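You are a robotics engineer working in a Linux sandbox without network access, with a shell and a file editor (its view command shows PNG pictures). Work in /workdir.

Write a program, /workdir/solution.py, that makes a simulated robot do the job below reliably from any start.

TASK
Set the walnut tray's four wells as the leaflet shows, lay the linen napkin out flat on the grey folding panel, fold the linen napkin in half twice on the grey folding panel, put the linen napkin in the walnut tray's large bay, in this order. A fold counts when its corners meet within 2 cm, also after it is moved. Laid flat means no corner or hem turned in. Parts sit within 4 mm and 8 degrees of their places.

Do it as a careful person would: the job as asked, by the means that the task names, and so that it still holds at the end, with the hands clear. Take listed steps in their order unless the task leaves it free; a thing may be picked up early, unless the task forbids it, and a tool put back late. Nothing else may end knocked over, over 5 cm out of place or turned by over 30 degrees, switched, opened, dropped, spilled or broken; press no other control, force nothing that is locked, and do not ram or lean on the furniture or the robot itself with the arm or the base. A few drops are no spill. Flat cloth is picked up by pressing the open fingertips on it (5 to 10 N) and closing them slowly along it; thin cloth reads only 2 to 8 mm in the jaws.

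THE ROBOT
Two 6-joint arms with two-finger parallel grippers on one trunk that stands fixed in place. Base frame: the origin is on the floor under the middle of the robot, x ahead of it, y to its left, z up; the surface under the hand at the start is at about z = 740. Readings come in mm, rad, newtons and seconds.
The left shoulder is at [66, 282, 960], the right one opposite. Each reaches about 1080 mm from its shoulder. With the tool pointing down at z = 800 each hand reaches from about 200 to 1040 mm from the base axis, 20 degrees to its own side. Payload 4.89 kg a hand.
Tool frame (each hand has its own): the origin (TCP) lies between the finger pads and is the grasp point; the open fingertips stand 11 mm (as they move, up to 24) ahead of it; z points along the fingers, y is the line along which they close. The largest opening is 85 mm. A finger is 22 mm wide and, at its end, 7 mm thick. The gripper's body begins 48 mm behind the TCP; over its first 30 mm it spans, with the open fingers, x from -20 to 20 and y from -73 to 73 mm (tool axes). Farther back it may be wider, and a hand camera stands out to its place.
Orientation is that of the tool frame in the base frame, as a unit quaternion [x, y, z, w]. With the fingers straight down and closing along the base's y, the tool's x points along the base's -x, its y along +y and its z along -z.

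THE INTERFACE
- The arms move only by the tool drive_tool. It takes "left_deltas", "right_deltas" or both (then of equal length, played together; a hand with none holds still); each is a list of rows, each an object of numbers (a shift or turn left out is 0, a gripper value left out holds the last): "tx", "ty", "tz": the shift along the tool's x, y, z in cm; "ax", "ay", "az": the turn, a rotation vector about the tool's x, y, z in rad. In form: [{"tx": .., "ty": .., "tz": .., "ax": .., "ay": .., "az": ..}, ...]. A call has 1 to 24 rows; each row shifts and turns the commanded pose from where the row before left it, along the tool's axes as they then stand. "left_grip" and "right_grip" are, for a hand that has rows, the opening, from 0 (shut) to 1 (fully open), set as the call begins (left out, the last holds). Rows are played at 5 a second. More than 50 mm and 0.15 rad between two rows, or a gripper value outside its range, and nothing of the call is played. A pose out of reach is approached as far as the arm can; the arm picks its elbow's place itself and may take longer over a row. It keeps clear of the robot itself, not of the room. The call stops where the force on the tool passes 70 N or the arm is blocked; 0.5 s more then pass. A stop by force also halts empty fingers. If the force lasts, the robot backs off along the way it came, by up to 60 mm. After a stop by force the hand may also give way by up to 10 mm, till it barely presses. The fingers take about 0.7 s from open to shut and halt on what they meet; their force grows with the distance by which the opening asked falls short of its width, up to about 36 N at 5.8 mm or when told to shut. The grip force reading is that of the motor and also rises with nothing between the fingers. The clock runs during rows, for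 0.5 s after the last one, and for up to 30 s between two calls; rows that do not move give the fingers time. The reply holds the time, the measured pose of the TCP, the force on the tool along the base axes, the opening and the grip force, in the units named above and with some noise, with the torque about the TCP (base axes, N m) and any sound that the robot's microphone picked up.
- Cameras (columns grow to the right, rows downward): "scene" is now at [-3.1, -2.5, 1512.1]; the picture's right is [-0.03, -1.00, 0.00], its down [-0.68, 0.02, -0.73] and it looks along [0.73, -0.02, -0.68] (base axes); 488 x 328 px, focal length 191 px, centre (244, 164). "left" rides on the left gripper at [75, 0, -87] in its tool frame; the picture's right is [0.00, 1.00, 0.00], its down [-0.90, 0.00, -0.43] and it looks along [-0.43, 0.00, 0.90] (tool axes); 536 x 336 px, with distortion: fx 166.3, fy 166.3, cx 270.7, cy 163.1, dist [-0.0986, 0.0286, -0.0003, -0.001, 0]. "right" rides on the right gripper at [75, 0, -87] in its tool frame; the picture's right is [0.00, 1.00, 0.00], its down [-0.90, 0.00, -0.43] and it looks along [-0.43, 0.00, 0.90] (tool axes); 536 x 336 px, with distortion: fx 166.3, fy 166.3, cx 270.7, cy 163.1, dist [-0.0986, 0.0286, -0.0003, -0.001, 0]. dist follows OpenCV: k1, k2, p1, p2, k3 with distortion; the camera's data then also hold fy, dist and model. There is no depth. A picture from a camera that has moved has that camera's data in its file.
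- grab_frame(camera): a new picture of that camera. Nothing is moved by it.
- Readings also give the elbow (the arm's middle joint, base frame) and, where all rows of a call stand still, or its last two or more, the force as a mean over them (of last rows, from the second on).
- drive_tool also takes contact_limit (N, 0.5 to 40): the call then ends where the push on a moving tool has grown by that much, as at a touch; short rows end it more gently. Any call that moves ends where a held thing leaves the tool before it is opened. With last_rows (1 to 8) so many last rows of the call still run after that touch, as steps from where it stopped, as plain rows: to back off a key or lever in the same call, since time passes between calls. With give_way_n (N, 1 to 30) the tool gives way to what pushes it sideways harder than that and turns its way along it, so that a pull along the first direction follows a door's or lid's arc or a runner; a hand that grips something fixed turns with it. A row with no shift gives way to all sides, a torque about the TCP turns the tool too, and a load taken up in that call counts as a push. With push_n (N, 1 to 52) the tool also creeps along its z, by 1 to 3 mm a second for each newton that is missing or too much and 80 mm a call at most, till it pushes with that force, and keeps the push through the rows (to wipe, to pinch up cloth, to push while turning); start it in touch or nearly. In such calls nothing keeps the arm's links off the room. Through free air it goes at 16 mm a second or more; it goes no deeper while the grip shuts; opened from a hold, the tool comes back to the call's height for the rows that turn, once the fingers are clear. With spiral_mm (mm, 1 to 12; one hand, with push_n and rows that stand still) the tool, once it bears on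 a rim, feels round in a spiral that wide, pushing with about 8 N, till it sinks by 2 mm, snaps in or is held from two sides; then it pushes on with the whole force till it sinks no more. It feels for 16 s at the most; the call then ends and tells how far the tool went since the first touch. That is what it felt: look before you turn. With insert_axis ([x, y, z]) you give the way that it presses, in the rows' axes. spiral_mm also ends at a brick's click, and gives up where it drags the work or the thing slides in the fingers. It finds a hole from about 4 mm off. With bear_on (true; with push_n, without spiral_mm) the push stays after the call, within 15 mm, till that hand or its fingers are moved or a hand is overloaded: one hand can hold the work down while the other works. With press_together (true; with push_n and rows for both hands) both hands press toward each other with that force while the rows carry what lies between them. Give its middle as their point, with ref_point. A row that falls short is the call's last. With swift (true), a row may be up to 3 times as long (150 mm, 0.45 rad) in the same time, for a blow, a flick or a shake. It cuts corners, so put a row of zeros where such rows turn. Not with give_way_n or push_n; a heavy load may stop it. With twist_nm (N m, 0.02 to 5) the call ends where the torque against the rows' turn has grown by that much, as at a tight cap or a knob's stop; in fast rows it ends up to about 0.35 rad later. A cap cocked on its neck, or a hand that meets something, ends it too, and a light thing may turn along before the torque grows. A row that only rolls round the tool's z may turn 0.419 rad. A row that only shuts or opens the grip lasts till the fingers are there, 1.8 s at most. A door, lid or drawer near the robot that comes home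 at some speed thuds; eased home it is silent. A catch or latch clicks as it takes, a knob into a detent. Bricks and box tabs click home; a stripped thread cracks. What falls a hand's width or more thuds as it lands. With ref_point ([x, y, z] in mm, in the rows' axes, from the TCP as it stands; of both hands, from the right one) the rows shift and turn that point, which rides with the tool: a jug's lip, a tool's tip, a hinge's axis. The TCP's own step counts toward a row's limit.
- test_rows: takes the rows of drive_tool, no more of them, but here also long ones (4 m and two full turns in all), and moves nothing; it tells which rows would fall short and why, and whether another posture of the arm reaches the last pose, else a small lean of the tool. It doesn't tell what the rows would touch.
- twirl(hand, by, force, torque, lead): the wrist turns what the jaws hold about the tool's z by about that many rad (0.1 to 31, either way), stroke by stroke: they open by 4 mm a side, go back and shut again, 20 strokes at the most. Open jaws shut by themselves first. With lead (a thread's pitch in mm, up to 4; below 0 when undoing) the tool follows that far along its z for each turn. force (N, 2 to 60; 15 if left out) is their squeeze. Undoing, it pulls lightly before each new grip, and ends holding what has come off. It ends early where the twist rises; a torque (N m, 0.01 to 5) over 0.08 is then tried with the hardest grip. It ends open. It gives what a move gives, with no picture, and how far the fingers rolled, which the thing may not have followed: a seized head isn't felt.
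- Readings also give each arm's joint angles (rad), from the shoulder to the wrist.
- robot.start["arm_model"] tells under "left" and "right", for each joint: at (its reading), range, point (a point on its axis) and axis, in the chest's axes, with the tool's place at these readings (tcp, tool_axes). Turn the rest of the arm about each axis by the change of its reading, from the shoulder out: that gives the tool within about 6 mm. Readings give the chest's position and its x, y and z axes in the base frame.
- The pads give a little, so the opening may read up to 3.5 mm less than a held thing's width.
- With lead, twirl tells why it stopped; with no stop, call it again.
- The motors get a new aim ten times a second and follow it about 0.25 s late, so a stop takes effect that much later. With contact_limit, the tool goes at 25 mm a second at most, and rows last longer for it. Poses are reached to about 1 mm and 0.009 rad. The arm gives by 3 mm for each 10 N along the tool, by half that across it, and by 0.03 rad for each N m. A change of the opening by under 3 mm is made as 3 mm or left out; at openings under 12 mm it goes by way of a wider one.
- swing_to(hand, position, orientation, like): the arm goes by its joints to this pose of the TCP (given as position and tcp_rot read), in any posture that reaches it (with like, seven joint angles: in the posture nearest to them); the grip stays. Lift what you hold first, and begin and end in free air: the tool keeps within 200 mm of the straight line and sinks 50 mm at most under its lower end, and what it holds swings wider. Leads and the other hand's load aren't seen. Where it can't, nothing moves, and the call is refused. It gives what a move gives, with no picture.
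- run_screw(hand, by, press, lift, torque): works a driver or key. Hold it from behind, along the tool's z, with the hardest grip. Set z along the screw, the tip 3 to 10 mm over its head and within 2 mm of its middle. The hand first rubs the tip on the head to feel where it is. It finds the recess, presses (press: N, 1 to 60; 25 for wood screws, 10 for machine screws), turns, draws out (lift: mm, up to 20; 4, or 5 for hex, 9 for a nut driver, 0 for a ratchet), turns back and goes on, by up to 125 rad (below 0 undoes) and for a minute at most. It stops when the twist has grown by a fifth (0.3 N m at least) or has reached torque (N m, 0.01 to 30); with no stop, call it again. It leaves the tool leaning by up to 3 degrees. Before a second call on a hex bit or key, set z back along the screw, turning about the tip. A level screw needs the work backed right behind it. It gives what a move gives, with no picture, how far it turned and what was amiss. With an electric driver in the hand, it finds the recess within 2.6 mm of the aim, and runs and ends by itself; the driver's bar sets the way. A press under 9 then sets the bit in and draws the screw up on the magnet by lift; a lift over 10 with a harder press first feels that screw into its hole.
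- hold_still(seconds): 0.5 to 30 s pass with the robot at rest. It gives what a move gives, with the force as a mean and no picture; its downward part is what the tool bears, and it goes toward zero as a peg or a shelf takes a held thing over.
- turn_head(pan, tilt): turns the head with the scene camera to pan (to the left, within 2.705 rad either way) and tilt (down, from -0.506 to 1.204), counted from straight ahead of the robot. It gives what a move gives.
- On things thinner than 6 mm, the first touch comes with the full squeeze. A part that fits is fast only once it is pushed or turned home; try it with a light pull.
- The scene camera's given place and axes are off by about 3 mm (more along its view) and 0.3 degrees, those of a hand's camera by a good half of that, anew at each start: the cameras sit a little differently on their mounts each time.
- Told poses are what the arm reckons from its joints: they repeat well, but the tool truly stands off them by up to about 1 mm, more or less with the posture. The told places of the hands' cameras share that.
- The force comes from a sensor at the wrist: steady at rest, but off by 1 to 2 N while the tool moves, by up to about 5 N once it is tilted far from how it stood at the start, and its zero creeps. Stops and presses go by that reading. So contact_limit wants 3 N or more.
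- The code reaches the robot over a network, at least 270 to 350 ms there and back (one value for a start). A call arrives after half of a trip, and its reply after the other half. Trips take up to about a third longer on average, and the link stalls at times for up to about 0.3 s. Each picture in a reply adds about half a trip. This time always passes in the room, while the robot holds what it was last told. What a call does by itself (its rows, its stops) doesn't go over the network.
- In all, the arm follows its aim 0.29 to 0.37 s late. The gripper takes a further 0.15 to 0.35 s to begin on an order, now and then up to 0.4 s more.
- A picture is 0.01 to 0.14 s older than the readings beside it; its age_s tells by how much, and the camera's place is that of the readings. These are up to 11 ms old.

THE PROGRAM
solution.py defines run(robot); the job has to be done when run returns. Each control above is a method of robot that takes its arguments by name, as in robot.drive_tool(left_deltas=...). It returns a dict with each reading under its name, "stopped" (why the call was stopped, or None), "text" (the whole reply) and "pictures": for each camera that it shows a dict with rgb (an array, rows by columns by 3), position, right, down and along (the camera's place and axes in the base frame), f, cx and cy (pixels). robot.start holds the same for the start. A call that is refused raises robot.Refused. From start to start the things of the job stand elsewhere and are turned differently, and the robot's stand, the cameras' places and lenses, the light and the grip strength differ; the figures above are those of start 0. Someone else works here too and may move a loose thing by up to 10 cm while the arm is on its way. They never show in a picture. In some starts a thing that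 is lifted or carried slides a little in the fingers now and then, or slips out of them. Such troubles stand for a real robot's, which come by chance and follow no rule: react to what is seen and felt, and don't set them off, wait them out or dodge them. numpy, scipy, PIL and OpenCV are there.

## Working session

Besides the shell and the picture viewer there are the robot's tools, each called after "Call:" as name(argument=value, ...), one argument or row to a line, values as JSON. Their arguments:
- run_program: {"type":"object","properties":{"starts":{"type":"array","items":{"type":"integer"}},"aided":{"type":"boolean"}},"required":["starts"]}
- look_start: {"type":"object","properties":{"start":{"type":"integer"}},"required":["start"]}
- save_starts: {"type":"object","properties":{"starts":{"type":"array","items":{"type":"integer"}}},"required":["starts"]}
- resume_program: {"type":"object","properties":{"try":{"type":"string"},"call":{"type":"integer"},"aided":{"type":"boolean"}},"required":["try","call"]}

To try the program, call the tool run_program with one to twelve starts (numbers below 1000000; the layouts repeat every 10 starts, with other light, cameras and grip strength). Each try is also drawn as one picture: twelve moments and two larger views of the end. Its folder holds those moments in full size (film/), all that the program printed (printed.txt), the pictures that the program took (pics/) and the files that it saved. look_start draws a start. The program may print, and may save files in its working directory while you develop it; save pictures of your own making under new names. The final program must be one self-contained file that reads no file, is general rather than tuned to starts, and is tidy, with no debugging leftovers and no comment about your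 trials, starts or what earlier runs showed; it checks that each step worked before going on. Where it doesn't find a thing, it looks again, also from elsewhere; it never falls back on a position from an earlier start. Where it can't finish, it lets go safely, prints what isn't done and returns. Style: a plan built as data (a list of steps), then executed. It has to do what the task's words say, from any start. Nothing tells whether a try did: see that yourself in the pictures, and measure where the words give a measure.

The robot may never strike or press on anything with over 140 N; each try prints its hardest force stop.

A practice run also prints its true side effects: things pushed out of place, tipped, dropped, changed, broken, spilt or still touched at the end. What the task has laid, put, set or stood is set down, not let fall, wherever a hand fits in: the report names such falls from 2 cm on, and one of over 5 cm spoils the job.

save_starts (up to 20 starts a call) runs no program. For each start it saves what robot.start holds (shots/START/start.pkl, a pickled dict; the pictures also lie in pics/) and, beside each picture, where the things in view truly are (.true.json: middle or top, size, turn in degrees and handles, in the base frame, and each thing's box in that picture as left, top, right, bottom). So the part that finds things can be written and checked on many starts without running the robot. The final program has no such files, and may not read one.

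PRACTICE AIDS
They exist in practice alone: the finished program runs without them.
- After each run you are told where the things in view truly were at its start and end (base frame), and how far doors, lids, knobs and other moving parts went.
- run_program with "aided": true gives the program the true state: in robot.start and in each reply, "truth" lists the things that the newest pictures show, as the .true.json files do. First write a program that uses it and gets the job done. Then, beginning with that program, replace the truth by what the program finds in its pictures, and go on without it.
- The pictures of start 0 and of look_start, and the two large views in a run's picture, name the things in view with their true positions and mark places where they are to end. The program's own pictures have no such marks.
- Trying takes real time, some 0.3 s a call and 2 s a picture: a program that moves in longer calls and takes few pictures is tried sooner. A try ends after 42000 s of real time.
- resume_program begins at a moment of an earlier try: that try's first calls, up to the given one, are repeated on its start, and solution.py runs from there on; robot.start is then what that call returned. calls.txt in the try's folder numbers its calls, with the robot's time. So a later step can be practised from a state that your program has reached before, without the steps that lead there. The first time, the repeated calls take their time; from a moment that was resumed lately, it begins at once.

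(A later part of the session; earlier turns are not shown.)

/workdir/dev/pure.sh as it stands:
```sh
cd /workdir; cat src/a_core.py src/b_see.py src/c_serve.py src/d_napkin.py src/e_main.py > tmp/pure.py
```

```bash
cd /workdir && cat src/b_see.py
```

```text
# ---------------------------------------------------------------- seeing

class Colours:
    """Sampled colours as brightness and as log ratios of red and of blue to green."""

    def __init__(self, rgb):
        red, green, blue = np.moveaxis(np.maximum(np.nan_to_num(rgb), 0.0) + 4.0, -1, 0)
        self.seen = np.isfinite(rgb[..., 0])
        self.light, self.glow = (red + green + blue) / 3.0, red - blue
        self.red, self.blue = np.log(red / green), np.log(blue / green)
        self.warmth = self.red - self.blue
        self.neutral = self.seen & (abs(self.red) < 0.17) & (abs(self.blue) < 0.2)
        self.table = (self.red < -0.15) & (self.blue > 0.15)
        self.wood = (self.red > 0.12) & (self.blue < 0.03) & (self.blue > -0.45)
        self.orange = (self.red > 0.12) & (self.blue < -0.3)
        self.linen = self.orange & (self.blue < -1.35 * self.red)
        self.green = (self.red < -0.07) & (self.blue < -0.28)
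        self.pink = (self.red > 0.28) & (self.blue > 0.08)


def sample(view, points):
    """The picture's colours at points of the room, NaN outside the picture."""
    pixels = view.pixels(points).astype(np.float32)
    grid = pixels.reshape(-1, pixels.shape[-2], 2)
    rgb = cv2.remap(view.rgb, grid[..., 0], grid[..., 1], cv2.INTER_LINEAR,
                    borderMode=cv2.BORDER_CONSTANT, borderValue=(np.nan,) * 3)
    return rgb.reshape(*pixels.shape[:-1], 3)


class Chart(Colours):
    """A picture redrawn as seen from straight above, true to scale at the height z."""

    def __init__(self, view, low, high, z, cell):
        self.low, self.cell = np.array(low, float), cell
        self.xy = np.stack(np.meshgrid(np.arange(low[0], high[0], cell), np.arange(low[1], high[1], cell),
                                       indexing="ij"), -1)
        super().__init__(sample(view, point(self.xy, z)))

    def ring_mean(self, values, inner, outer):
        """The mean of values over a ring round every cell."""
        half = int(outer / self.cell) + 1
        radius = np.hypot(*np.mgrid[-half:half + 1, -half:half + 1]) * self.cell
        ring = ((radius >= inner) & (radius <= outer)).astype(np.float32)
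        return cv2.filter2D(values.astype(np.float32), -1, ring / ring.sum(), borderType=cv2.BORDER_CONSTANT)

    def all_round(self, values, radius, count=16):
        """The values at that distance from every cell, one layer for each direction."""
        return np.array([ndimage.shift(values, step / self.cell, order=1, mode="nearest")
                         for step in circle((0.0, 0.0), radius, count)])

    def largest(self, mask, speck):
        """The largest patch of a mask with its holes filled, ignoring whatever is narrower than speck."""
        size = max(int(speck / self.cell), 1)
        labels, count = ndimage.label(ndimage.binary_opening(mask, np.ones((size, size))))
        if not count:
            return np.zeros_like(mask)
        return ndimage.binary_fill_holes(labels == 1 + np.argmax(np.bincount(labels.ravel())[1:]))

    def area(self, mask):
        return mask.sum() * self.cell ** 2


WORKTOP = (520.0, -860.0), (1060.0, 600.0)


def circle(centre, radii, count=48):
    angles = np.linspace(0.0, 2 * math.pi, count, endpoint=False)
    return np.asarray(centre)[:2] + np.multiply.outer(radii, np.stack([np.cos(angles), np.sin(angles)], -1))


def best_near(cost, start, steps):
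    """The minimum of cost near start, for first steps of the given sizes."""
    start = np.asarray(start, float)
    simplex = np.vstack([start, start + np.diag(steps)])
    return optimize.minimize(cost, start, method="Nelder-Mead",
                             options={"initial_simplex": simplex, "xatol": 0.03, "fatol": 1e-4}).x


def tumbler_likeness(chart):
    inside, rim, outside = (chart.all_round(chart.light, radius) + 1.0 for radius in (18.0, 26.0, 33.0))
    hollow, edged = (np.clip(8.0 * (1.0 - darker / rim), -0.5, 1.0).mean(axis=0) for darker in (inside, outside))
    plain = np.clip(5.0 * chart.ring_mean(chart.neutral, 0, 27) - 3.5, 0.0, 1.0)
    return np.maximum(hollow, 0.0) ** 2 * np.clip(edged / 0.7, 0.0, 1.0) * plain


def mousse_likeness(chart):
    berry = np.minimum(chart.ring_mean(chart.red > 0.35, 0, 11) / 0.2, 1.0)
    cream = chart.neutral & (chart.light > 0.75 * ndimage.maximum_filter(chart.light, int(50 / chart.cell)))
    rim = np.clip(chart.ring_mean(cream, 13, 19) - 0.4 * chart.ring_mean(cream, 24, 30), 0.0, 1.0)
    return 1.2 * berry * rim ** 2


def cake_likeness(chart):
    top = chart.ring_mean(chart.light, 3, 11) + 1.0
    crust = np.clip(4.0 * (top - chart.ring_mean(chart.light, 15, 19)) / top, 0.0, 1.0)
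    crust *= np.clip(chart.ring_mean(chart.red > 0.15, 11, 17) / 0.85, 0.0, 1.0) ** 3
    crust *= np.clip(2.2 - 4.0 * chart.ring_mean(chart.linen, 11, 17), 0.0, 1.0)
    return crust * (chart.ring_mean(chart.orange, 0, 11) - 2.0 * chart.ring_mean(chart.orange, 24, 32))


def macaron_likeness(colour):
    def likeness(chart):
        shell = getattr(chart, colour)
        return chart.ring_mean(shell, 0, 21) - 0.5 * chart.ring_mean(shell, 24, 30)
    return likeness


# grips: ever narrower openings, tried till it is held with the force hold; tips: the fingertips' height over its foot;
# play: how far off the middle it can stand in its well; face and rings: the height and radii of what shows its middle
Dessert = namedtuple("Dessert", "name width height grips hold tips play face rings likeness")
CAKE_GRIPS = tuple(np.arange(39.2, 36.5, -0.4))
MACARON_GRIPS = tuple(np.arange(43.8, 42.1, -0.2))
TUMBLER = Dessert("espresso tumbler", 56.0, 56.0, (50.0,), 10.0, 24.0, 2.6, 56.0, (20.0, 30.0), tumbler_likeness)
MOUSSE = Dessert("mousse glass", 46.0, 52.0, (40.0,), 10.0, 18.0, 2.4, 41.0, (15.0, 24.0), mousse_likeness)
CAKE = Dessert("fluted cake", 40.0, 41.0, CAKE_GRIPS, 1.1, 10.0, 1.6, 38.0, (4.0, 19.0), cake_likeness)
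PISTACHIO = Dessert("pistachio macaron", 44.0, 23.0, MACARON_GRIPS, 1.3, 7.0, 2.8, 18.0, (18.0, 24.0),
                    macaron_likeness("green"))
RASPBERRY = PISTACHIO._replace(name="raspberry macaron", likeness=macaron_likeness("pink"))
DESSERTS = TUMBLER, MOUSSE, CAKE, PISTACHIO, RASPBERRY


def spot(view, dessert, foot=TABLE + 2.5, near=None, within=150.0):
    """Where a dessert stands upright in the picture, or None."""
    box = WORKTOP if near is None else (near[:2] - within - 40.0, near[:2] + within + 40.0)
    chart = Chart(view, *box, foot + dessert.face, 2.0 if near is None else 1.5)
    likeness = dessert.likeness(chart) * (chart.ring_mean(chart.seen, 0, 24) > 0.9)
    if near is not None:
        away = np.linalg.norm(chart.xy - near[:2], axis=-1)
        likeness = np.where((likeness > 0.5) & (away < within), likeness + 0.002 * (within - away), 0.0)
    best = np.unravel_index(np.argmax(likeness), likeness.shape)
    return chart.xy[best] if likeness[best] > 0.5 else None


def middle(view, dessert, guess, foot):
    """The point near guess round which the dessert, seen from above, looks alike on all sides."""
    radii = np.arange(*dessert.rings, 0.7)

    def unevenness(xy):
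        rgb = np.nan_to_num(sample(view, point(circle(xy, radii), foot + dessert.face)))
        return np.abs(rgb - np.median(rgb, axis=1, keepdims=True)).mean()
    start = min((guess + np.array(step) for step in itertools.product((-2.0, 0.0, 2.0), repeat=2)), key=unevenness)
    return best_near(unevenness, start, (1.0, 1.0))


def slate_share(view, xy, dessert, panel):
    """How much of the ground round a dessert, seen from above, is the slate."""
    above = view.origin[2] - TABLE
    ring = circle(xy, dessert.width / 2 * above / (above - dessert.height) + 5.0)
    ground = Colours(sample(view, point(ring, TABLE + 2.5)))
    return np.mean(~ground.table & (ring[:, 1] > panel[1][1] + 4.0) & (ring[:, 0] > panel[0][0] - 30.0))


class Tray(namedtuple("Tray", "x y turn")):
    """The tray's place. In its own axes the wells run along +u, left to right, and the bay lies toward +v."""

    HALF = np.array([128.0, 154.0])
    BAY_FROM, BAY_MIDDLE, BAY_HALF = -80.0, (0.0, 38.0), (118.0, 106.0)
    FLOOR, BOARD, RIM = TABLE + 7.0, TABLE + 11.0, TABLE + 17.0
    WELLS = np.array([[-93.5, -117.5], [-29.0, -117.5], [32.5, -117.5], [93.5, -117.5]])
    WELL_RADII = 21.7, 22.7, 22.9, 24.2

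    def place(self, uv):
        u = toward(self.turn)
        return np.array(self[:2]) + np.asarray(uv, float) @ np.array([u, across(u)])

    def local(self, xy):
        u = toward(self.turn)
        return (np.asarray(xy, float)[..., :2] - self[:2]) @ np.array([u, across(u)]).T

    def corners(self):
        return self.place(self.HALF * np.array([[-1, -1], [1, -1], [1, 1], [-1, 1]]))

    def _beside_outline(self, view, width):
        """The picture's colours that far inside and outside the tray's outline."""
        share = np.linspace(-0.95, 0.95, 50)
        normals = np.repeat([[1.0, 0.0], [-1.0, 0.0], [0.0, 1.0], [0.0, -1.0]], len(share), axis=0)
        edge = (normals + np.tile(share, 4)[:, None] * abs(normals[:, ::-1])) * self.HALF
        wall_shows = np.sum((self.local(view.origin) - edge) * normals, -1) > 0.0
        z = np.where(wall_shows, TABLE, np.where(edge[:, 1] > self.BAY_FROM, self.RIM, self.BOARD))
        return [Colours(sample(view, point(self.place(edge + side * normals), z))) for side in (-width, width)]

    def shows_in(self, view):
        """Whether the picture shows the tray at this place."""
        inner, outer = self._beside_outline(view, 7.0)
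        agreeing, against = np.sum(inner.wood & outer.seen & ~outer.wood), np.sum(outer.wood | inner.table)
        return agreeing > max(20, 2.4 * against)

    def outline_fit(self, view, width=1.5):
        """How well the tray's outline parts wood from ground in the picture."""
        inner, outer = self._beside_outline(view, width)
        step = np.clip(inner.warmth, -0.1, 0.4) - np.clip(outer.warmth, -0.1, 0.4)
        usable = inner.seen & outer.seen & ~(inner.neutral & outer.neutral & (inner.light + outer.light < 150.0))
        return np.sum(step * usable) / max(usable.sum(), 60)

    def wells_fit(self, view, wells=range(4), width=0.8):
        """How well the rims of these wells show in the picture."""
        total = 0.0
        for well in wells:
            radii = self.WELL_RADII[well] + np.array([-width, width])
            rim = Colours(sample(view, point(circle(self.place(self.WELLS[well]), radii), self.BOARD)))
            step = np.clip(np.log(rim.light[1] / rim.light[0]), -0.08, 0.15)
            total += np.mean(step * rim.seen.all(axis=0) * (rim.warmth.min(axis=0) > 0.15))
        return total / 4.0

    def fitted(self, view, wells=()):
        """This place adjusted to the picture, by the outline and the given empty wells."""
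        def misfit(p):
            return -Tray(*p).outline_fit(view) - 2.0 * Tray(*p).wells_fit(view, wells)
        rough = self
        for width in (8.0, 3.0):
            rough = best_near(lambda p: -Tray(*p).outline_fit(view, width), rough, (width, width, width / 3))
        return Tray(*min((best_near(misfit, start, (1.0, 1.0, 0.4)) for start in (self, rough)), key=misfit))

    def followed(self, view):
        """Where the tray is now, if it has been shifted by a hand's breadth or less."""
        shifts = itertools.product(np.arange(-120.0, 121.0, 10.0), repeat=2)
        trays = [Tray(self.x + dx, self.y + dy, self.turn) for dx, dy in shifts]
        likeliest = sorted(trays, key=lambda tray: -tray.outline_fit(view, 8.0))[:4]
        return max((tray.fitted(view) for tray in likeliest), key=lambda tray: tray.outline_fit(view, 3.0))


def find_tray(view, like=None):
    """The tray's place in a picture that shows it whole, or None. With like, the turn nearest to that one."""
    chart = Chart(view, *WORKTOP, Tray.BOARD, 3.0)
    wood = chart.largest(chart.wood, 18.0)
    if not 0.6 < chart.area(wood) / (4 * Tray.HALF.prod()) < 1.3:
        return None
    centre, _, turn = cv2.minAreaRect(chart.xy[wood].astype(np.float32))
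    trays = [Tray(*centre, wrapped(turn + quarter)) for quarter in (0, 90, 180, 270)]
    if like is not None:
        return min(trays, key=lambda tray: abs(wrapped(tray.turn - like.turn))).fitted(view)
    return max((tray.fitted(view) for tray in trays),
               key=lambda tray: tray.outline_fit(view, 3.0) + 4.0 * tray.wells_fit(view, width=2.0))


PANEL_SIZE = 420.0


def find_panel(views):
    """The near right and far left corners of the grey panel, or None."""
    votes = 0.0
    for view in views:
        chart = Chart(view, WORKTOP[0], (1160.0, WORKTOP[1][1]), TABLE, 2.0)
        grey = chart.largest(chart.neutral & (chart.light > 1.15 * np.median(chart.light[chart.table]))
                             & (chart.xy[..., 0] > chart.xy[chart.largest(chart.table, 10.0)][:, 0].min() + 20.0), 40.0)
        votes = votes + grey - chart.table.astype(np.float32)
    size = int(PANEL_SIZE / chart.cell)
    score = cv2.matchTemplate(votes.astype(np.float32), np.ones((size, size), np.float32), cv2.TM_CCORR)
    best = np.unravel_index(np.argmax(score), score.shape)
    return (chart.xy[best], chart.xy[best] + PANEL_SIZE) if score[best] > 0.4 * size * size else None


def mount_error(shots, tray):
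    """How far the hand's camera sits off its told place (tool axes), from (picture, pose) shots of the empty tray."""
    def misfit(p):
        views = [View(picture, pose.axes @ p[3:]) for picture, pose in shots]
        return -sum(Tray(*p[:3]).outline_fit(view) + 2.0 * Tray(*p[:3]).wells_fit(view) for view in views)
    singles = [tray.fitted(View(picture), range(4)) for picture, _ in shots]
    wells = np.concatenate([single.place(Tray.WELLS.mean(axis=0)) for single in singles])
    terms = np.vstack([np.hstack([np.eye(2), -pose.axes[:2, :2]]) for _, pose in shots])
    solved = np.linalg.lstsq(terms, wells, rcond=None)[0]
    turned = Tray(0.0, 0.0, singles[0].turn)
    found = [*(solved[:2] - turned.place(Tray.WELLS.mean(axis=0))), turned.turn, *solved[2:], 0.0]
    for _ in range(2):
        found = best_near(misfit, found, (0.7, 0.7, 0.3, 0.7, 0.7, 1.0))
    return found[3:]


def find_edge(view):
    """The x of the table's near edge in a picture from over the table, or None."""
    y = view.origin[1]
    chart = Chart(view, (WORKTOP[0][0], y - 200.0), (view.origin[0] + 60.0, y + 200.0), TABLE, 0.5)
    columns = np.flatnonzero(chart.table.sum(axis=0) > 20.0 / chart.cell)
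    firsts = np.argmax(ndimage.binary_opening(chart.table, np.ones((12, 1)))[:, columns], axis=0)
    if len(columns) < 100 or np.median(firsts) < 12:
        return None
    rows = slice(int(np.median(firsts)) - 12, int(np.median(firsts)) + 13)
    if not chart.seen[rows, columns].mean() > 0.8:
        return None
    profile = np.median(chart.glow[rows, columns], axis=1)
    floor_share = np.clip((profile - profile[-1]) / (profile[0] - profile[-1]), 0.0, 1.0)
    return chart.xy[rows.start, 0, 0] + chart.cell * (floor_share.sum() - 0.5)


NAPKIN = 312.0
Corner = namedtuple("Corner", "tip inward")


class Cloth:
    """The napkin as seen from above. Tips and corners count far right, near right, near left, far left.

    The tips are its outermost points, the corners the points where its straight sides would meet.
    """

    def __init__(self, chart, patch, about):
        self.area = chart.area(patch)
        self.outline = chart.xy[patch & ~ndimage.binary_erosion(patch)]
        turn = about + (cv2.minAreaRect(self.outline.astype(np.float32))[2] - about + 45.0) % 90.0 - 45.0
        self.tips = np.array([self.extreme(turn + angle) for angle in (-45.0, -135.0, 135.0, 45.0)])
        sides = [self._side(a, b) for a, b in zip(self.tips, np.roll(self.tips, -1, axis=0))]
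        self.corners = np.array([p + u * ((q - p) @ across(v)) / (u @ across(v))
                                 for (p, u), (q, v) in zip(sides[-1:] + sides, sides)])
        self.middle = self.corners.mean(axis=0)

    def extreme(self, angle):
        return self.outline[np.argsort(self.outline @ toward(angle))[-3:]].mean(axis=0)

    def _side(self, a, b):
        """A point on the side between two tips, and its direction."""
        along = unit(b - a)
        share, off = (self.outline - a) @ along / gap(a, b), (self.outline - a) @ across(along)
        points = self.outline[(share > 0.1) & (share < 0.9) & (abs(off) < 18.0)]
        if len(points) < 5:
            return a, along
        line = cv2.fitLine(points.astype(np.float32), cv2.DIST_HUBER, 0, 0.01, 0.01).ravel().astype(float)
        return line[2:], line[:2]

    def near_corners(self):
        """The right and the left end of the near hem, also of a rumpled napkin."""
        return [Corner(tip, unit(self.outline[np.linalg.norm(self.outline - tip, axis=1) < 32.0].mean(axis=0) - tip))
                for tip in (self.extreme(-145.0), self.extreme(140.0))]

    def sides(self):
        """The lengths of the right, near, left and far side, from tip to tip."""
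        return np.linalg.norm(self.tips - np.roll(self.tips, -1, axis=0), axis=1)

    def bluntness(self):
        """How far each tip lies from where its corner should be."""
        return np.linalg.norm(self.tips - self.corners, axis=1)

    def skew(self):
        """By how much the diagonal from the far right tip is longer than the other."""
        return gap(self.tips[0], self.tips[2]) - gap(self.tips[1], self.tips[3])


def find_cloth(view, low, high, z=TABLE + 3.0, about=0.0):
    """The napkin, or its part between the corners low and high of a box, or None."""
    chart = Chart(view, low, high, z, 1.0)
    core = chart.largest(chart.linen, 9.0)
    if chart.area(core) < 3000.0:
        return None
    glowing = chart.glow > 0.47 * np.median(chart.glow[core])
    return Cloth(chart, chart.largest(glowing & ndimage.binary_dilation(core, iterations=6), 3.0), about)
```

```bash
cd /workdir && cat src/e_main.py; cat dev/t46.py; cat dev/t47.py; cat dev/w1.py; cat dev/build.sh; cat dev/sh.py
```

```text
# ---------------------------------------------------------------- the plan

# Each dessert with its well and what it stands on. The wells count from the left for someone who has them in front of
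# the bay, as on the leaflet.
SETTING = [(TUMBLER, 0, None), (MOUSSE, 1, None), (CAKE, 2, None), (PISTACHIO, 3, None), (RASPBERRY, 3, PISTACHIO)]

PLAN = [
    ("look over the table", survey, ()),
    ("make room on the panel", make_room, ()),
    *((f"set the {dessert.name} in well {well + 1}", serve, (dessert, well, on)) for dessert, well, on in SETTING),
    ("look over the wells", look_over_wells, (SETTING,)),
    ("see that the panel is still clear", make_room, ()),
    ("lay the napkin out flat on the panel", lay_out, ()),
    ("fold the napkin in half", fold_once, ()),
    ("fold the napkin in half again", fold_again, ()),
    ("put the napkin in the large bay", put_in_bay, ()),
    ("put the tray back", put_tray_back, ()),
    ("look over the wells once more", look_over_wells, (SETTING,)),
]


def let_go_safely(rig):
    """Lower whatever the hands still hold, open them and take them clear."""
    holding = [hand for hand in HANDS if 0.5 < rig.opening(hand) < 60.0]
    if holding:
        rig.follow([{hand: at_height(rig.pose(hand), TABLE + 35.0) for hand in holding}], contact_limit=4.0)
        for hand in holding:
            rig.stay([hand], 2, grip=rig.opening(hand) + 15.0)
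    rig.rest(*HANDS)


def run(robot):
    rig = Rig(robot)
    table = Table(rig)
    for number, (_, action, arguments) in enumerate(PLAN):
        try:
            action(table, *arguments)
        except (Trouble, robot.Refused) as trouble:
            print(f"Stopped: {trouble}. Not done:", "; ".join(step[0] for step in PLAN[number:]))
            try:
                let_go_safely(rig)
            except (Trouble, robot.Refused) as further:
                print(f"The hands may not be clear: {further}")
            return
    rig.rest(*HANDS)
    print("All steps are done.")
"""where things ended in their wells (tray axes), first looks after each set-down"""
import sys; sys.path[:0]=['/workdir/tmp','/workdir/dev']
from pure import *; from sh import *
R={d.name:[] for d in DESSERTS}
for run in sys.argv[1:]:
  for st in starts(run):
    S=shots(run,st)
    for a,s in zip(S,S[1:]):
        if a['tag']=='to_well' and s['tag']=='offset_from_well':
            d,w,on=min(SETTING,key=lambda x:np.linalg.norm(np.array(a['truth'][x[0].name]['centre'])-a['pose'][0]))
            t=s['truth']['walnut tray']; T=Tray(*t['centre'][:2],t['yaw']); x=s['truth'][d.name]; h=a['truth'][d.name]
            v=View(s['pic'],s['pose'][1]@s['err']); F=T.fitted(v,range(w+1,4)); aim=a['pose'][0][:2]; l=T.local(aim)-Tray.WELLS[w]; l[1]-=70*np.sign(l[1])
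            top=middle(v,d,np.array(x['centre'][:2]),footing(on))
            R[d.name].append([st,*(T.local(x['centre'])-Tray.WELLS[w]),x['tilt'],x['centre'][2],*l,*(T.local(h['centre'])-T.local(aim)),h['tilt'],*(F.local(top)-Tray.WELLS[w]),np.degrees(np.arccos(min(1,-a['pose'][1][2,2]))),np.sign(-a['pose'][1][:2,0]@toward(T.turn))])
pickle.dump(R,open('/workdir/tmp/t46.pkl','wb'))
np.set_printoptions(suppress=True,linewidth=200,precision=1)
print('st | end u v tilt z | aim u v | in hand u v tilt | seen top u v | lean dir')
print(np.array(R['fluted cake']))
for k,v in R.items(): v=np.array(v); print(k[:4],len(v),'mean',v.mean(0)[1:12],'sd',v.std(0)[1:12],'tilted',(v[:,3]>2).sum())
import sys; sys.path[:0]=['/workdir/tmp','/workdir/dev']
from pure import *; from sh import *; from mont import mont
np.set_printoptions(suppress=True,linewidth=200,precision=2)
R=pickle.load(open('/workdir/tmp/t46.pkl','rb'))
for k,v in R.items():
    v=np.array(v); ok=v[:,3]<3
    for d in(1,-1): m=ok&(v[:,-1]==d); print(k[:4],d,m.sum(),'in hand u',v[m,7].mean().round(2),'seen',v[m,10:12].mean(0),v[m,10:12].std(0))
E={d.name:[] for d in DESSERTS}; ims=[]
for run in sys.argv[1:]:
  for st in starts(run):
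    S=shots(run,st)
    for a,s in zip(S,S[1:]):
        if a['tag']=='sight' and s['tag']=='pick_up' and a['cam']=='right':
            d=min(DESSERTS,key=lambda d:gap(a['truth'][d.name]['centre'],s['pose'][0])); t=a['truth'][d.name]
            if t['tilt']>1 or gap(t['centre'],s['pose'][0])>5: continue
            ax=a['pose'][1]; E[d.name].append([st,*((s['pose'][0][:2]-t['centre'][:2])@(ax[:2,:2]*(-1,1))),*((View(a['pic'],ax@a['err']).origin[:2]-t['centre'][:2])@(ax[:2,:2]*(-1,1)))])
        if a['tag']=='to_well' and s['tag']=='offset_from_well' and gap(a['truth']['fluted cake']['centre'],a['pose'][0])<5:
            t=s['truth']['fluted cake']
            if t['tilt']>2 or st in(640,641,652,659,667,672):
                v=View(s['pic'],s['pose'][1]@s['err']); tr=s['truth']['walnut tray']; T=Tray(*tr['centre'][:2],tr['yaw']).fitted(v,[3])
                g=np.stack(np.meshgrid(np.arange(-36,36,.25),np.arange(36,-36,-.25)),-1)
                im=np.ascontiguousarray((np.nan_to_num(sample(v,point(T.place(g+Tray.WELLS[2]),751.)))*1.6).clip(0,255).astype(np.uint8)[...,::-1]); cv2.putText(im,f"{st} tilt {t['tilt']}",(2,16),0,.6,(0,255,0),1); cv2.circle(im,(144,144),2,(0,255,0),-1); ims.append(im)
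for k,v in E.items(): v=np.array(v); print(k[:4],len(v),'aim-truth ahead,left',v.mean(0)[1:3],v.std(0)[1:3],'cam',v.mean(0)[3:],v.std(0)[3:])
mont(ims,'/workdir/tmp/a.png',4,1.2)

def _ints(a): return str(np.round(np.array(a,float)).astype(int).tolist()).replace(' ','')
def _K(): return np.array(TRUTH['linen napkin']['own_corners']) if 'linen napkin' in TRUTH else None
def _true():
    K=_K()
    if K is None: return ''
    return f"T{_ints(K)} open {TRUTH['linen napkin']['lies_open']:.2f} top {TRUTH['linen napkin']['top_z']-740:.0f} d{_ints([np.linalg.norm(K[i]-K[j]) for i,j in((0,1),(1,2),(2,3),(3,0),(0,2),(1,3))])}"
def _peek(tag):
    if TRUTH:
        _take(RIG[0].robot.grab_frame(camera='scene').get('truth')); log(tag,_true())
_lan=look_at_napkin
def look_at_napkin(*a,**k):
    c=_lan(*a,**k); f=sys._getframe(1); n=f.f_code.co_name; SHOTS[-1]['tag']=n
    log(n,f.f_back.f_code.co_name,'hem' if 'hem' in n else 'tips',_ints([[*k.tip,heading(k.inward)] for k in c.near_corners()] if 'hem' in n else c.tips),*([] if 'hem' in n else ['cor',_ints(c.corners),'sides',_ints(c.sides()),'blunt',_ints(c.bluntness()),'skew',c.skew()]))
    if TRUTH: log('     ',_true())
    return c
def _checked(n):
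    f=globals()[n]
    def w(*a,**k):
        r=f(*a,**k); log('CHECK',n,r); K=_K()
        if K is None or not FORCE or r: return r
        d=max(np.linalg.norm(K[0]-K[3]),np.linalg.norm(K[1]-K[2])) if n=='is_halved' else max(np.linalg.norm(p-q) for p in K for q in K)
        return d<45
    globals()[n]=w
FORCE=True
_checked('is_halved'); _checked('is_quartered')
def _after(n,peek=True):
    f=globals()[n]
    def w(*a,**k):
        r=f(*a,**k); g=RIG[0]; log(n,'->',r,(g.opening(LEFT),g.opening(RIGHT)))
        if peek: _peek('     ')
        return r
    globals()[n]=w
_after('scoop'); _after('far_corner'); _after('lies_flat',False); _after('lies_in_bay',False); _after('find_edge',False)
def _step(name,f):
    def w(table,*a):
        log('==',name); f(table,*a)
    return w
PLAN[:]=[(n,_step(n,f),a) for n,f,a in PLAN]
_st=slide_tray
def slide_tray(table,shift):
    def rel():
        if not TRUTH: return ''
        _take(RIG[0].robot.grab_frame(camera='scene').get('truth')); t=TRUTH['walnut tray']; T=Tray(*t['centre'][:2],t['yaw'])
        return fmt(T)+' '+' '.join(fmt(T.local(TRUTH[d.name]['centre'])-Tray.WELLS[w]) for d,w,_ in SETTING if d in table.served)+' '+_true()
    log('before slide',shift,rel()); _st(table,shift); log('after slide',table.tray_slid_by,rel())
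#!/bin/bash
# dev build: sources + logging wrappers (+ optional experiment file that redefines things)
cd /workdir; { cat src/a_core.py src/b_see.py src/c_serve.py; [ -f src/d_napkin.py ] && cat src/d_napkin.py; cat src/e_main.py dev/aid.py "$@" dev/wrap.py; } > solution.py; python3 -c "import solution"
import glob,pickle,cv2,numpy as np
def shots(run,st):
    S=sum((pickle.load(open(f,'rb')) for f in sorted(glob.glob(f'/workdir/runs/{run}_start{st}/shots*.pkl'))),[])
    for s in S:
        if isinstance(s['pic']['rgb'],bytes): s['pic']['rgb']=cv2.imdecode(np.frombuffer(s['pic']['rgb'],np.uint8),1)
    return S
def starts(run): return sorted(int(d.split('start')[1]) for d in glob.glob(f'/workdir/runs/{run}_start*'))
```

```bash
cd /workdir && bash dev/pure.sh; python3 dev/t46.py 036 037 039; python3 dev/t47.py 036 037 039
```

```text
st | end u v tilt z | aim u v | in hand u v tilt | seen top u v | lean dir
[[640.   -0.6  -0.7   0.  767.    0.4  -1.1   0.4   0.4   0.   -0.2   0.    0.3  -1. ]
 [641.   -0.1  -0.5   0.  767.    0.9  -1.3   0.6   0.1   0.    1.    0.3   0.1   1. ]
 [642.    0.4  -0.8   0.  767.   -1.2  -1.7   0.7  -0.1   0.   -0.6   0.7   0.1  -1. ]
 [643.    0.2   0.    0.  767.    0.2  -0.3  -0.2  -0.    0.   -0.1   0.3   0.3  -1. ]
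 [645.    0.2  -0.    7.  770.    0.7   2.4   1.3  -0.6   0.   -3.8  -0.5   0.3  -1. ]
 [645.    0.2  -0.    7.  770.    0.8   0.7   1.5   0.1   0.   -4.1   0.1   0.2  -1. ]
 [645.    2.1   0.5   0.  767.    0.8   0.3   0.8  -0.7   0.   -0.6  -0.5   0.2  -1. ]
 [646.   -0.1  -0.1   0.  767.   -2.3  -0.4   1.3  -0.1   0.    0.8   0.4   0.4  -1. ]
 [647.   -1.4  -1.2   0.  767.   -0.1   0.1  -1.1  -0.1   0.   -0.7  -0.3   0.4   1. ]
 [648.    0.8  -0.8   0.  767.    0.2   1.5   1.   -0.5   0.    0.7  -0.6   0.3  -1. ]
 [649.   -0.1  -0.6   0.  767.   -0.   -0.1   0.5  -0.1   0.    0.3  -0.5   0.   -1. ]
 [650.   -0.6  -0.7   0.  767.   -0.1  -1.2   0.9   0.5   0.   -0.5  -0.6   0.3  -1. ]
 [651.   -1.6  -0.9   0.  767.   -1.9   0.9   0.4  -0.2   1.   -0.7  -0.3   0.5   1. ]
 [652.    0.4  -0.8   0.  767.   -0.2   1.8   2.3  -0.1   1.    0.9  -1.    0.3  -1. ]
 [654.   -0.3  -0.8   0.  767.    1.8  -1.   -0.2   0.6   1.   -0.4  -1.3   0.2  -1. ]
 [655.    2.1   0.5   8.  770.    2.8   0.6   0.7  -0.4   0.   -1.5  -1.    0.3  -1. ]
 [655.    1.8   1.5   0.  767.    3.1   0.8   1.1   0.6   0.    0.6   0.7   0.3  -1. ]
 [656.   -0.4  -0.5   0.  767.   -1.3   0.7   0.3  -0.2   0.    0.8  -0.5   0.4  -1. ]
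 [657.   -1.4  -1.2   7.  770.    0.3  -3.9  -0.5  -1.1   9.    1.8  -1.1   0.5   1. ]
 [657.   -1.8   0.2   0.  767.   -1.1   1.3  -0.6  -0.1   0.   -1.    0.1   0.2   1. ]
 [658.   -1.1  -0.1   0.  767.    1.5  -2.5   0.6  -0.    1.   -1.   -0.7   0.4  -1. ]
 [659.    1.3  -0.    0.  767.    0.8   0.1   1.    0.2   1.    1.5  -0.1   0.2  -1. ]
 [660.   -0.6  -1.7   0.  767.   -0.5   0.4  -0.6   0.    0.   -0.6  -1.2   0.1  -1. ]
 [661.   -0.8  -1.2   0.  767.   -0.1  -0.   -0.2  -0.4   0.   -0.8  -0.8   0.1   1. ]
 [662.   -1.2  -0.5   7.  770.   -2.   -1.    1.6  -0.5   1.   -2.3  -0.3   0.4  -1. ]
 [662.   -2.   -1.    0.  767.   -2.7   1.2   0.7  -0.1   0.   -1.1  -0.4   0.2  -1. ]
 [663.    0.9  -1.2   8.  770.    3.6  -2.5   0.1   0.2   0.   -2.9   1.7   0.3  -1. ]
 [664.   -1.3  -0.6   0.  767.    0.5  -0.2  -0.1  -0.9   0.   -0.   -0.5   0.1  -1. ]
 [665.    1.1   0.2   0.  767.    0.8  -0.7   0.8   0.3   0.    0.   -0.2   0.4  -1. ]
 [666.   -0.1  -0.1   0.  767.    1.    1.3  -0.1   0.4   1.   -1.   -0.4   0.4  -1. ]
 [667.    1.8   0.3   0.  767.    1.1   0.2   0.6  -1.2   5.    1.4   0.2   0.1   1. ]
 [668.   -0.5  -1.4   0.  767.   -0.6  -1.    1.1   0.1   2.    0.6  -0.3   0.1  -1. ]
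 [669.    1.3  -0.    0.  767.   -0.    1.9   0.4   0.2   0.    0.8  -0.2   0.1  -1. ]
 [672.    0.2  -0.8   0.  767.   -3.1   0.2   1.6  -0.    0.    1.6  -0.1   0.3  -1. ]
 [673.   -0.8   0.3   0.  767.   -0.9  -0.1  -0.1   0.    0.   -0.1  -0.9   0.2  -1. ]]
espr 31 mean [ -0.5   0.2   0.  775.    0.1   0.1  -0.2  -0.2   0.5  -0.6   0.3] sd [1.  0.7 0.  0.  1.  1.4 0.7 0.6 0.5 0.7 0.6] tilted 0
mous 31 mean [  0.1  -0.3   0.  773.    0.5   0.1  -0.1  -0.    0.5  -0.   -0.2] sd [1.1 0.6 0.  0.  1.3 1.4 0.9 0.4 0.5 0.9 0.6] tilted 0
flut 35 mean [ -0.1  -0.4   1.3 767.5   0.1  -0.1   0.5  -0.1   0.7  -0.3  -0.3] sd [1.1 0.6 2.8 1.1 1.5 1.3 0.7 0.4 1.7 1.4 0.6] tilted 6
pist 31 mean [ -0.1  -0.5   0.  758.    0.   -0.3   0.   -0.1   0.8   1.   -0.6] sd [1.  0.9 0.  0.  1.5 1.4 0.8 0.4 1.8 0.9 0.8] tilted 0
rasp 31 mean [ -0.5  -0.    0.  781.   -0.4  -0.5  -0.1  -0.    0.2   0.3  -0. ] sd [1.1 0.9 0.  0.  1.3 1.7 0.9 0.4 0.4 0.7 0.6] tilted 0
espr 1 6 in hand u -0.66 seen [-0.42  0.42] [0.17 0.34]
espr -1 25 in hand u -0.04 seen [-0.65  0.23] [0.78 0.67]
mous 1 6 in hand u -0.96 seen [-0.12  0.31] [0.54 0.34]
mous -1 25 in hand u 0.09 seen [ 0.02 -0.28] [0.97 0.6 ]
flut 1 6 in hand u -0.03 seen [-0.15 -0.14] [0.96 0.35]
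flut -1 23 in hand u 0.62 seen [ 0.11 -0.35] [0.76 0.52]
pist 1 7 in hand u -0.29 seen [0.75 0.18] [1.01 0.87]
pist -1 24 in hand u 0.13 seen [ 1.01 -0.77] [0.89 0.67]
rasp 1 6 in hand u -0.73 seen [-0.18  0.08] [0.69 0.6 ]
rasp -1 25 in hand u 0.08 seen [ 0.38 -0.07] [0.67 0.65]
espr 31 aim-truth ahead,left [0.16 0.32] [0.8  0.68] cam [-0.19  1.28] [2.16 2.23]
mous 32 aim-truth ahead,left [-0.05 -0.  ] [0.73 0.79] cam [-0.1   1.08] [2.4  2.47]
flut 35 aim-truth ahead,left [0.56 0.02] [0.93 0.6 ] cam [ 0.81 -0.16] [3.36 1.95]
pist 33 aim-truth ahead,left [0.05 0.1 ] [0.88 0.84] cam [-0.52  1.65] [3.28 1.93]
rasp 33 aim-truth ahead,left [-0.23  0.13] [0.91 0.78] cam [ 0.15 -0.06] [1.89 1.83]
```

```bash
cd /workdir && cat dev/aid.py dev/wrap.py; cat dev/nl.sh
```

```text
# ---------------------------------------------------------------- dev helpers
import pickle,sys,traceback
SHOTS=[]; TRUTH={}; LOG=[]
def _take(T):
    T=T.get('things') if isinstance(T,dict) else T
    for t in T or []: TRUTH[t['name']]=t
def _picture(self,camera):
    r=self.robot.grab_frame(camera=camera); _take(r.get('truth'))
    f=sys._getframe(1); names=[]
    while f and len(names)<4: names.append(f.f_code.co_name); f=f.f_back
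    tag=[n for n in names if n not in('view','look_down','<genexpr>','<listcomp>','<dictcomp>','w')][0]
    SHOTS.append(dict(tag=tag,t=self.readings['clock'],cam=camera,pic=r['pictures'][camera],truth=dict(TRUTH),pose=tuple(self.pose(camera)) if camera!='scene' else None,err=self.mount_error.get(camera)))
    log(f'   pic#{len(SHOTS)-1}',camera,tag)
    return r['pictures'][camera]
Rig.picture=_picture
def fmt(x):
    if isinstance(x,Dessert): return x.name[:4]
    if isinstance(x,(float,np.floating)): return f'{x:.1f}'
    if isinstance(x,(tuple,list,np.ndarray)): return '('+' '.join(fmt(y) for y in x)+')' if len(x)<9 else '..'
    if isinstance(x,dict): return '{'+' '.join(f'{k}:{fmt(v)}' for k,v in x.items())+'}'
    return str(x) if isinstance(x,(str,int,bool,np.bool_,np.integer,type(None))) else ''
RIG=[]
def log(*a): LOG.append((f"{RIG[0].readings['clock']:.0f} " if RIG else '')+' '.join(fmt(x) for x in a))
_init=Rig.__init__
def _i(self,robot): _init(self,robot); RIG[:]=[self]; _take(robot.start.get('truth'))
Rig.__init__=_i
_play=Rig._play
def _p(self,rows,grip,how):
    s=_play(self,rows,grip,how)
    if s and not('contact_limit' in how and 'left the tool' not in s and 'block' not in s): log('   STOP',s[:90])
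    return s
Rig._play=_p
def traced(*names):
    G=globals()
    for n in names:
        def mk(f,n):
            def w(*a,**k):
                r=f(*a,**k); rd=RIG[0].readings
                log(n,*[x for x in a if isinstance(x,(str,Dessert))],'->',r,*([(rd['left_opening'],rd['left_gripper_force'],rd['right_opening'],rd['right_gripper_force'])] if n in('pick_up','pinch') else []))
                return r
            return w
        if n in G: G[n]=mk(G[n],n)
def dump():
    for s in SHOTS: s['pic']=dict(s['pic'],rgb=cv2.imencode('.png',np.asarray(s['pic']['rgb']))[1].tobytes())
    [pickle.dump(SHOTS[i:i+45],open(f'shots{i//45}.pkl','wb')) for i in range(0,len(SHOTS),45)]; open('log.txt','w').write('\n'.join(LOG)+'\n'); SHOTS.clear()
def layout():
    return {92:0,-48:1,147:2,-165:3,103:4,164:5,-95:6,-41:7,109:8,113:9}[int(round(TRUTH['walnut tray']['yaw']))]
def top(v,x0,x1,y0,y1,z=740,res=1.):
    X,Y=np.meshgrid(np.arange(x1,x0,-res),np.arange(y1,y0,-res),indexing='ij')
    uv=v.pixels(np.stack([X,Y,X*0+z],-1)).astype(np.float32)
    return cv2.remap(v.rgb,uv[...,0],uv[...,1],cv2.INTER_CUBIC).clip(0,255).astype(np.uint8)

traced('sight','pick_up','set_down','offset_from_well','best_rim_hold','slide_tray','mount_error','find_tray','pinch')
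_ts=Tray.shows_in
def _t(self,view):
    r=_ts(self,view)
    if not r: log('tray_stands False')
    return r
Tray.shows_in=_t
_carry=carry
def carry(table,held,*a,**k):
    r=_carry(table,held,*a,**k); log('carry',r is not None,table.rig.opening(held.hand),table.rig.squeeze(held.hand)); return r
_run=run
def run(robot):
    try: _run(robot)
    except Exception: print(traceback.format_exc()[-500:])
    finally: dump()
#!/bin/bash
# nl.sh run from-pattern to-pattern starts... : log section
r=$1; a=$2; b=$3; shift 3
for s in "$@"; do echo "######## $s"; sed -n "/== $a/,/== $b/p" /workdir/runs/${r}_start$s/log.txt | grep -v 'pic#' | sed 's/look_at_//g; s/stopped in row//' | cut -c1-${W:-190}; done
```

```bash
cd /workdir; echo; for r in 036 037 039; do for d in runs/${r}_start*; do grep -A3 "pick_up .* flut" $d/log.txt | grep -E "pick_up|carry" | sed -E 's/.*\(([0-9.]+) ([0-9.]+) ([0-9.]+) ([0-9.]+)\)$/| \1 \2 \3 \4:/; s/^[0-9]+ carry True/>/; s/ 8[0-9]\.[0-9] 0\.[0-9]//' | tr '\n' ' '; echo " ${d##*start}"; done; done
```

```text
| 39.6 1.1: > 39.6 0.4 | 39.3 1.2: > 39.3 1.4  640
| 37.5 1.2: > 37.5 1.0  641
| 39.6 1.4: > 39.6 0.8  642
| 39.3 1.1: > 39.3 0.1 | 39.3 1.1: > 39.3 1.3  643
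| 39.3 1.5: > 39.3 0.7 | 38.0 1.3: > 38.0 1.1  644
| 38.5 1.4: > 38.8 0.6 | 37.5 1.4: > 37.5 1.0 | 39.5 1.2: > 39.5 1.1 | 39.5 1.5: > 39.5 0.9 | 39.5 1.2: > 39.5 1.0 | 39.2 1.1: > 39.2 1.1  645
| 38.2 1.2: > 38.2 0.9 | 39.4 1.7: > 39.4 1.4  646
| 37.6 1.9: > 37.6 1.5 | 38.0 1.7: > 38.0 1.3  647
| 38.0 1.5: > 38.0 1.8 | 37.6 2.2: > 37.6 1.5  648
| 39.3 1.1: > 39.3 0.6 | 38.7 1.3: > 38.7 0.7  649
| 38.9 1.1: > 38.9 1.2 | 38.9 1.1: > 38.9 1.5 > 38.9 1.1  650
| 39.7 1.1: > 39.7 0.9 > 39.7 0.9  651
| 38.9 1.1: > 38.9 0.8 > 38.9 0.9  652
| 60.4 0.1: | 60.4 0.1: | 60.4 0.0: | 60.4 0.0: | 60.4 0.1: | 60.4 0.1: | 60.4 0.0: | 60.4 0.1: | 60.4 0.1: | 60.4 0.1: | 60.4 0.0: | 60.4 0.1: | 60.4 0.2:  653
| 38.2 1.1: > 38.2 1.1 | 39.2 1.2: > 39.2 0.7 > 39.2 0.7  654
| 38.4 1.1: > 38.7 0.8 | 38.7 1.6: > 38.7 0.8 > 38.7 0.9 | 39.6 1.2: > 39.6 0.2 | 40.0 1.2: > 40.0 0.6 > 40.0 0.8  655
| 37.6 1.4: > 37.6 1.3 | 38.9 1.1: > 38.9 0.8 > 38.9 0.5  656
| 39.2 1.4: > 39.2 0.4 > 39.2 0.8 | 38.8 1.1: > 38.8 0.9 | 39.2 1.1: > 39.2 1.1 > 39.2 1.2  657
| 39.3 1.3: > 39.3 1.4 | 60.1 0.0: 158    pic#20 right pick_up | 39.3 1.5: > 38.7 0.8 > 38.7 1.5  658
| 37.6 2.4: > 37.6 1.5 | 37.6 2.1: > 37.6 2.2 > 37.6 1.7  659
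| 39.6 1.1: > 39.6 0.5 | 37.9 1.8: > 37.9 1.0 > 37.9 1.8  660
| 37.6 2.5: > 37.6 1.5 > 37.6 1.9  661
| 39.2 1.2: > 39.2 0.6 > 39.2 0.4 | 39.5 1.1: > 39.5 0.9 | 39.5 1.5: > 39.5 0.7 > 39.5 1.0  662
| 38.8 1.1: > 38.8 0.9 | 39.2 1.2: > 39.2 1.2 > 39.2 1.5 | 39.6 1.2: > 39.2 0.0  663
| 37.6 1.2: > 37.6 0.8 | 39.6 1.1: > 39.6 1.0 > 39.6 0.9  664
| 39.2 1.1: > 39.2 0.8 | 39.2 1.4: > 38.8 1.0 > 38.8 1.1  665
| 38.1 1.2: > 37.8 0.9 | 39.7 1.3: > 39.0 1.0 > 39.7 0.9  666
| 38.7 1.6: > 38.4 1.7 > 38.4 1.2  667
| 39.2 1.4: > 39.2 1.1 | 38.9 1.1: > 38.9 0.6  668
| 39.6 1.1: > 39.6 0.3 | 37.5 2.4: > 37.5 1.6 > 37.5 1.8  669
| 37.6 0.6: > 37.6 0.7 > 37.6 0.4  672
| 39.1 1.1: > 39.1 0.9 | 39.1 1.3: > 39.1 1.1 > 39.1 0.8  673
```

```bash
cd /workdir && ls runs/039_start663; sed -n 60,75p runs/039_start663/calls.txt | cut -c1-220; sed -n '/== set the fluted/,$p' runs/039_start663/log.txt | cut -c1-200 | head -50; for s in 672 669 660; do echo "## $s"; sed -n '/== set the fluted/,/== set the pist/p' runs/039_start$s/log.txt | grep -v 'pic#' | cut -c1-200; done
```

```text
calls.txt
film
film.png
log.txt
pics
printed.txt
shots0.pkl
solution.py
60 115.5 s drive_tool
61 118.7 s drive_tool
62 122.9 s drive_tool
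63 123.3 s grab_frame
64 126.0 s drive_tool
65 126.4 s grab_frame
66 129.5 s drive_tool
67 131.2 s drive_tool
68 132.8 s drive_tool
69 134.0 s drive_tool
70 137.0 s drive_tool
71 137.5 s grab_frame
72 139.8 s drive_tool
73 141.5 s drive_tool
74 142.9 s drive_tool
75 145.8 s drive_tool
152 == set the fluted cake in well 3
155    pic#18 left sight
155 sight left flut -> ((795.4 300.2) 745.0 False)
157    pic#19 left pick_up
170 pick_up left flut -> (left flut 32.0 0.0 0.0) (38.8 1.1 84.8 0.1)
179 carry True 38.8 0.9
187 set_down -> 0.6
196    pic#20 right sight
196 sight right flut -> ((738.9 -46.0) 740.0 False)
199    pic#21 right pick_up
208 pick_up right flut -> (right flut 32.3 14.9 0) (85.2 0.1 39.2 1.2)
211 carry True 39.2 1.2
211    pic#22 right to_well
214 carry True 39.2 1.5
222 set_down -> 0.8
225    pic#23 right offset_from_well
225 offset_from_well flut -> 3.6
228    pic#24 right sight
228 sight right flut -> ((711.0 -305.2) 749.0 True)
230    pic#25 right pick_up
238 pick_up right flut -> (right flut 32.4 14.9 0.0) (85.2 0.2 39.6 1.2)
242 carry True 39.2 0.0
250 set_down -> -0.2
252    pic#26 right sight
260    pic#27 left overviews
263    pic#28 right overviews
266    pic#29 left overviews
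270    pic#30 right overviews
278    pic#31 left overviews
281    pic#32 right overviews
284    pic#33 left overviews
288    pic#34 right overviews
## 672
150 == set the fluted cake in well 3
154 sight right flut -> ((658.7 145.4) 745.0 False)
172    STOP stopped in row 1 (right hand): the held thing left the tool; the commanded pose is now the
180    STOP stopped in row 1 (right hand): the held thing left the tool; the commanded pose is now the
189    STOP stopped in row 1 (right hand): the held thing left the tool; the commanded pose is now the
190 pick_up right flut -> (right flut 30.0 -33.8 0) (85.2 0.0 37.6 0.6)
198 carry True 37.6 0.7
201 carry True 37.6 0.4
209 set_down -> 0.2
211 offset_from_well flut -> 1.3
211 == set the pistachio macaron in well 4
## 669
160 == set the fluted cake in well 3
163 sight left flut -> ((615.0 277.1) 742.6 True)
173 pick_up left flut -> (left flut 32.1 -20.0 0.0) (39.6 1.1 85.1 0.0)
178 carry True 39.6 0.3
186 set_down -> 0.9
194 sight right flut -> ((745.2 -39.9) 740.0 False)
214 pick_up right flut -> (right flut 33.4 -67.3 0) (85.1 0.1 37.5 2.4)
220 carry True 37.5 1.6
222 carry True 37.5 1.8
231 set_down -> -0.2
233 offset_from_well flut -> 0.6
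233 == set the pistachio macaron in well 4
## 660
149 == set the fluted cake in well 3
153 sight left flut -> ((739.0 148.8) 745.0 False)
164 pick_up left flut -> (left flut 31.8 0.0 0.0) (39.6 1.1 85.2 0.1)
167 carry True 39.6 0.5
175 set_down -> 0.4
183 sight right flut -> ((738.3 -46.5) 740.0 False)
202 pick_up right flut -> (right flut 32.9 -88.6 0) (85.2 0.0 37.9 1.8)
206 carry True 37.9 1.0
209 carry True 37.9 1.8
218 set_down -> 0.5
219 offset_from_well flut -> 1.4
219 == set the pistachio macaron in well 4
```

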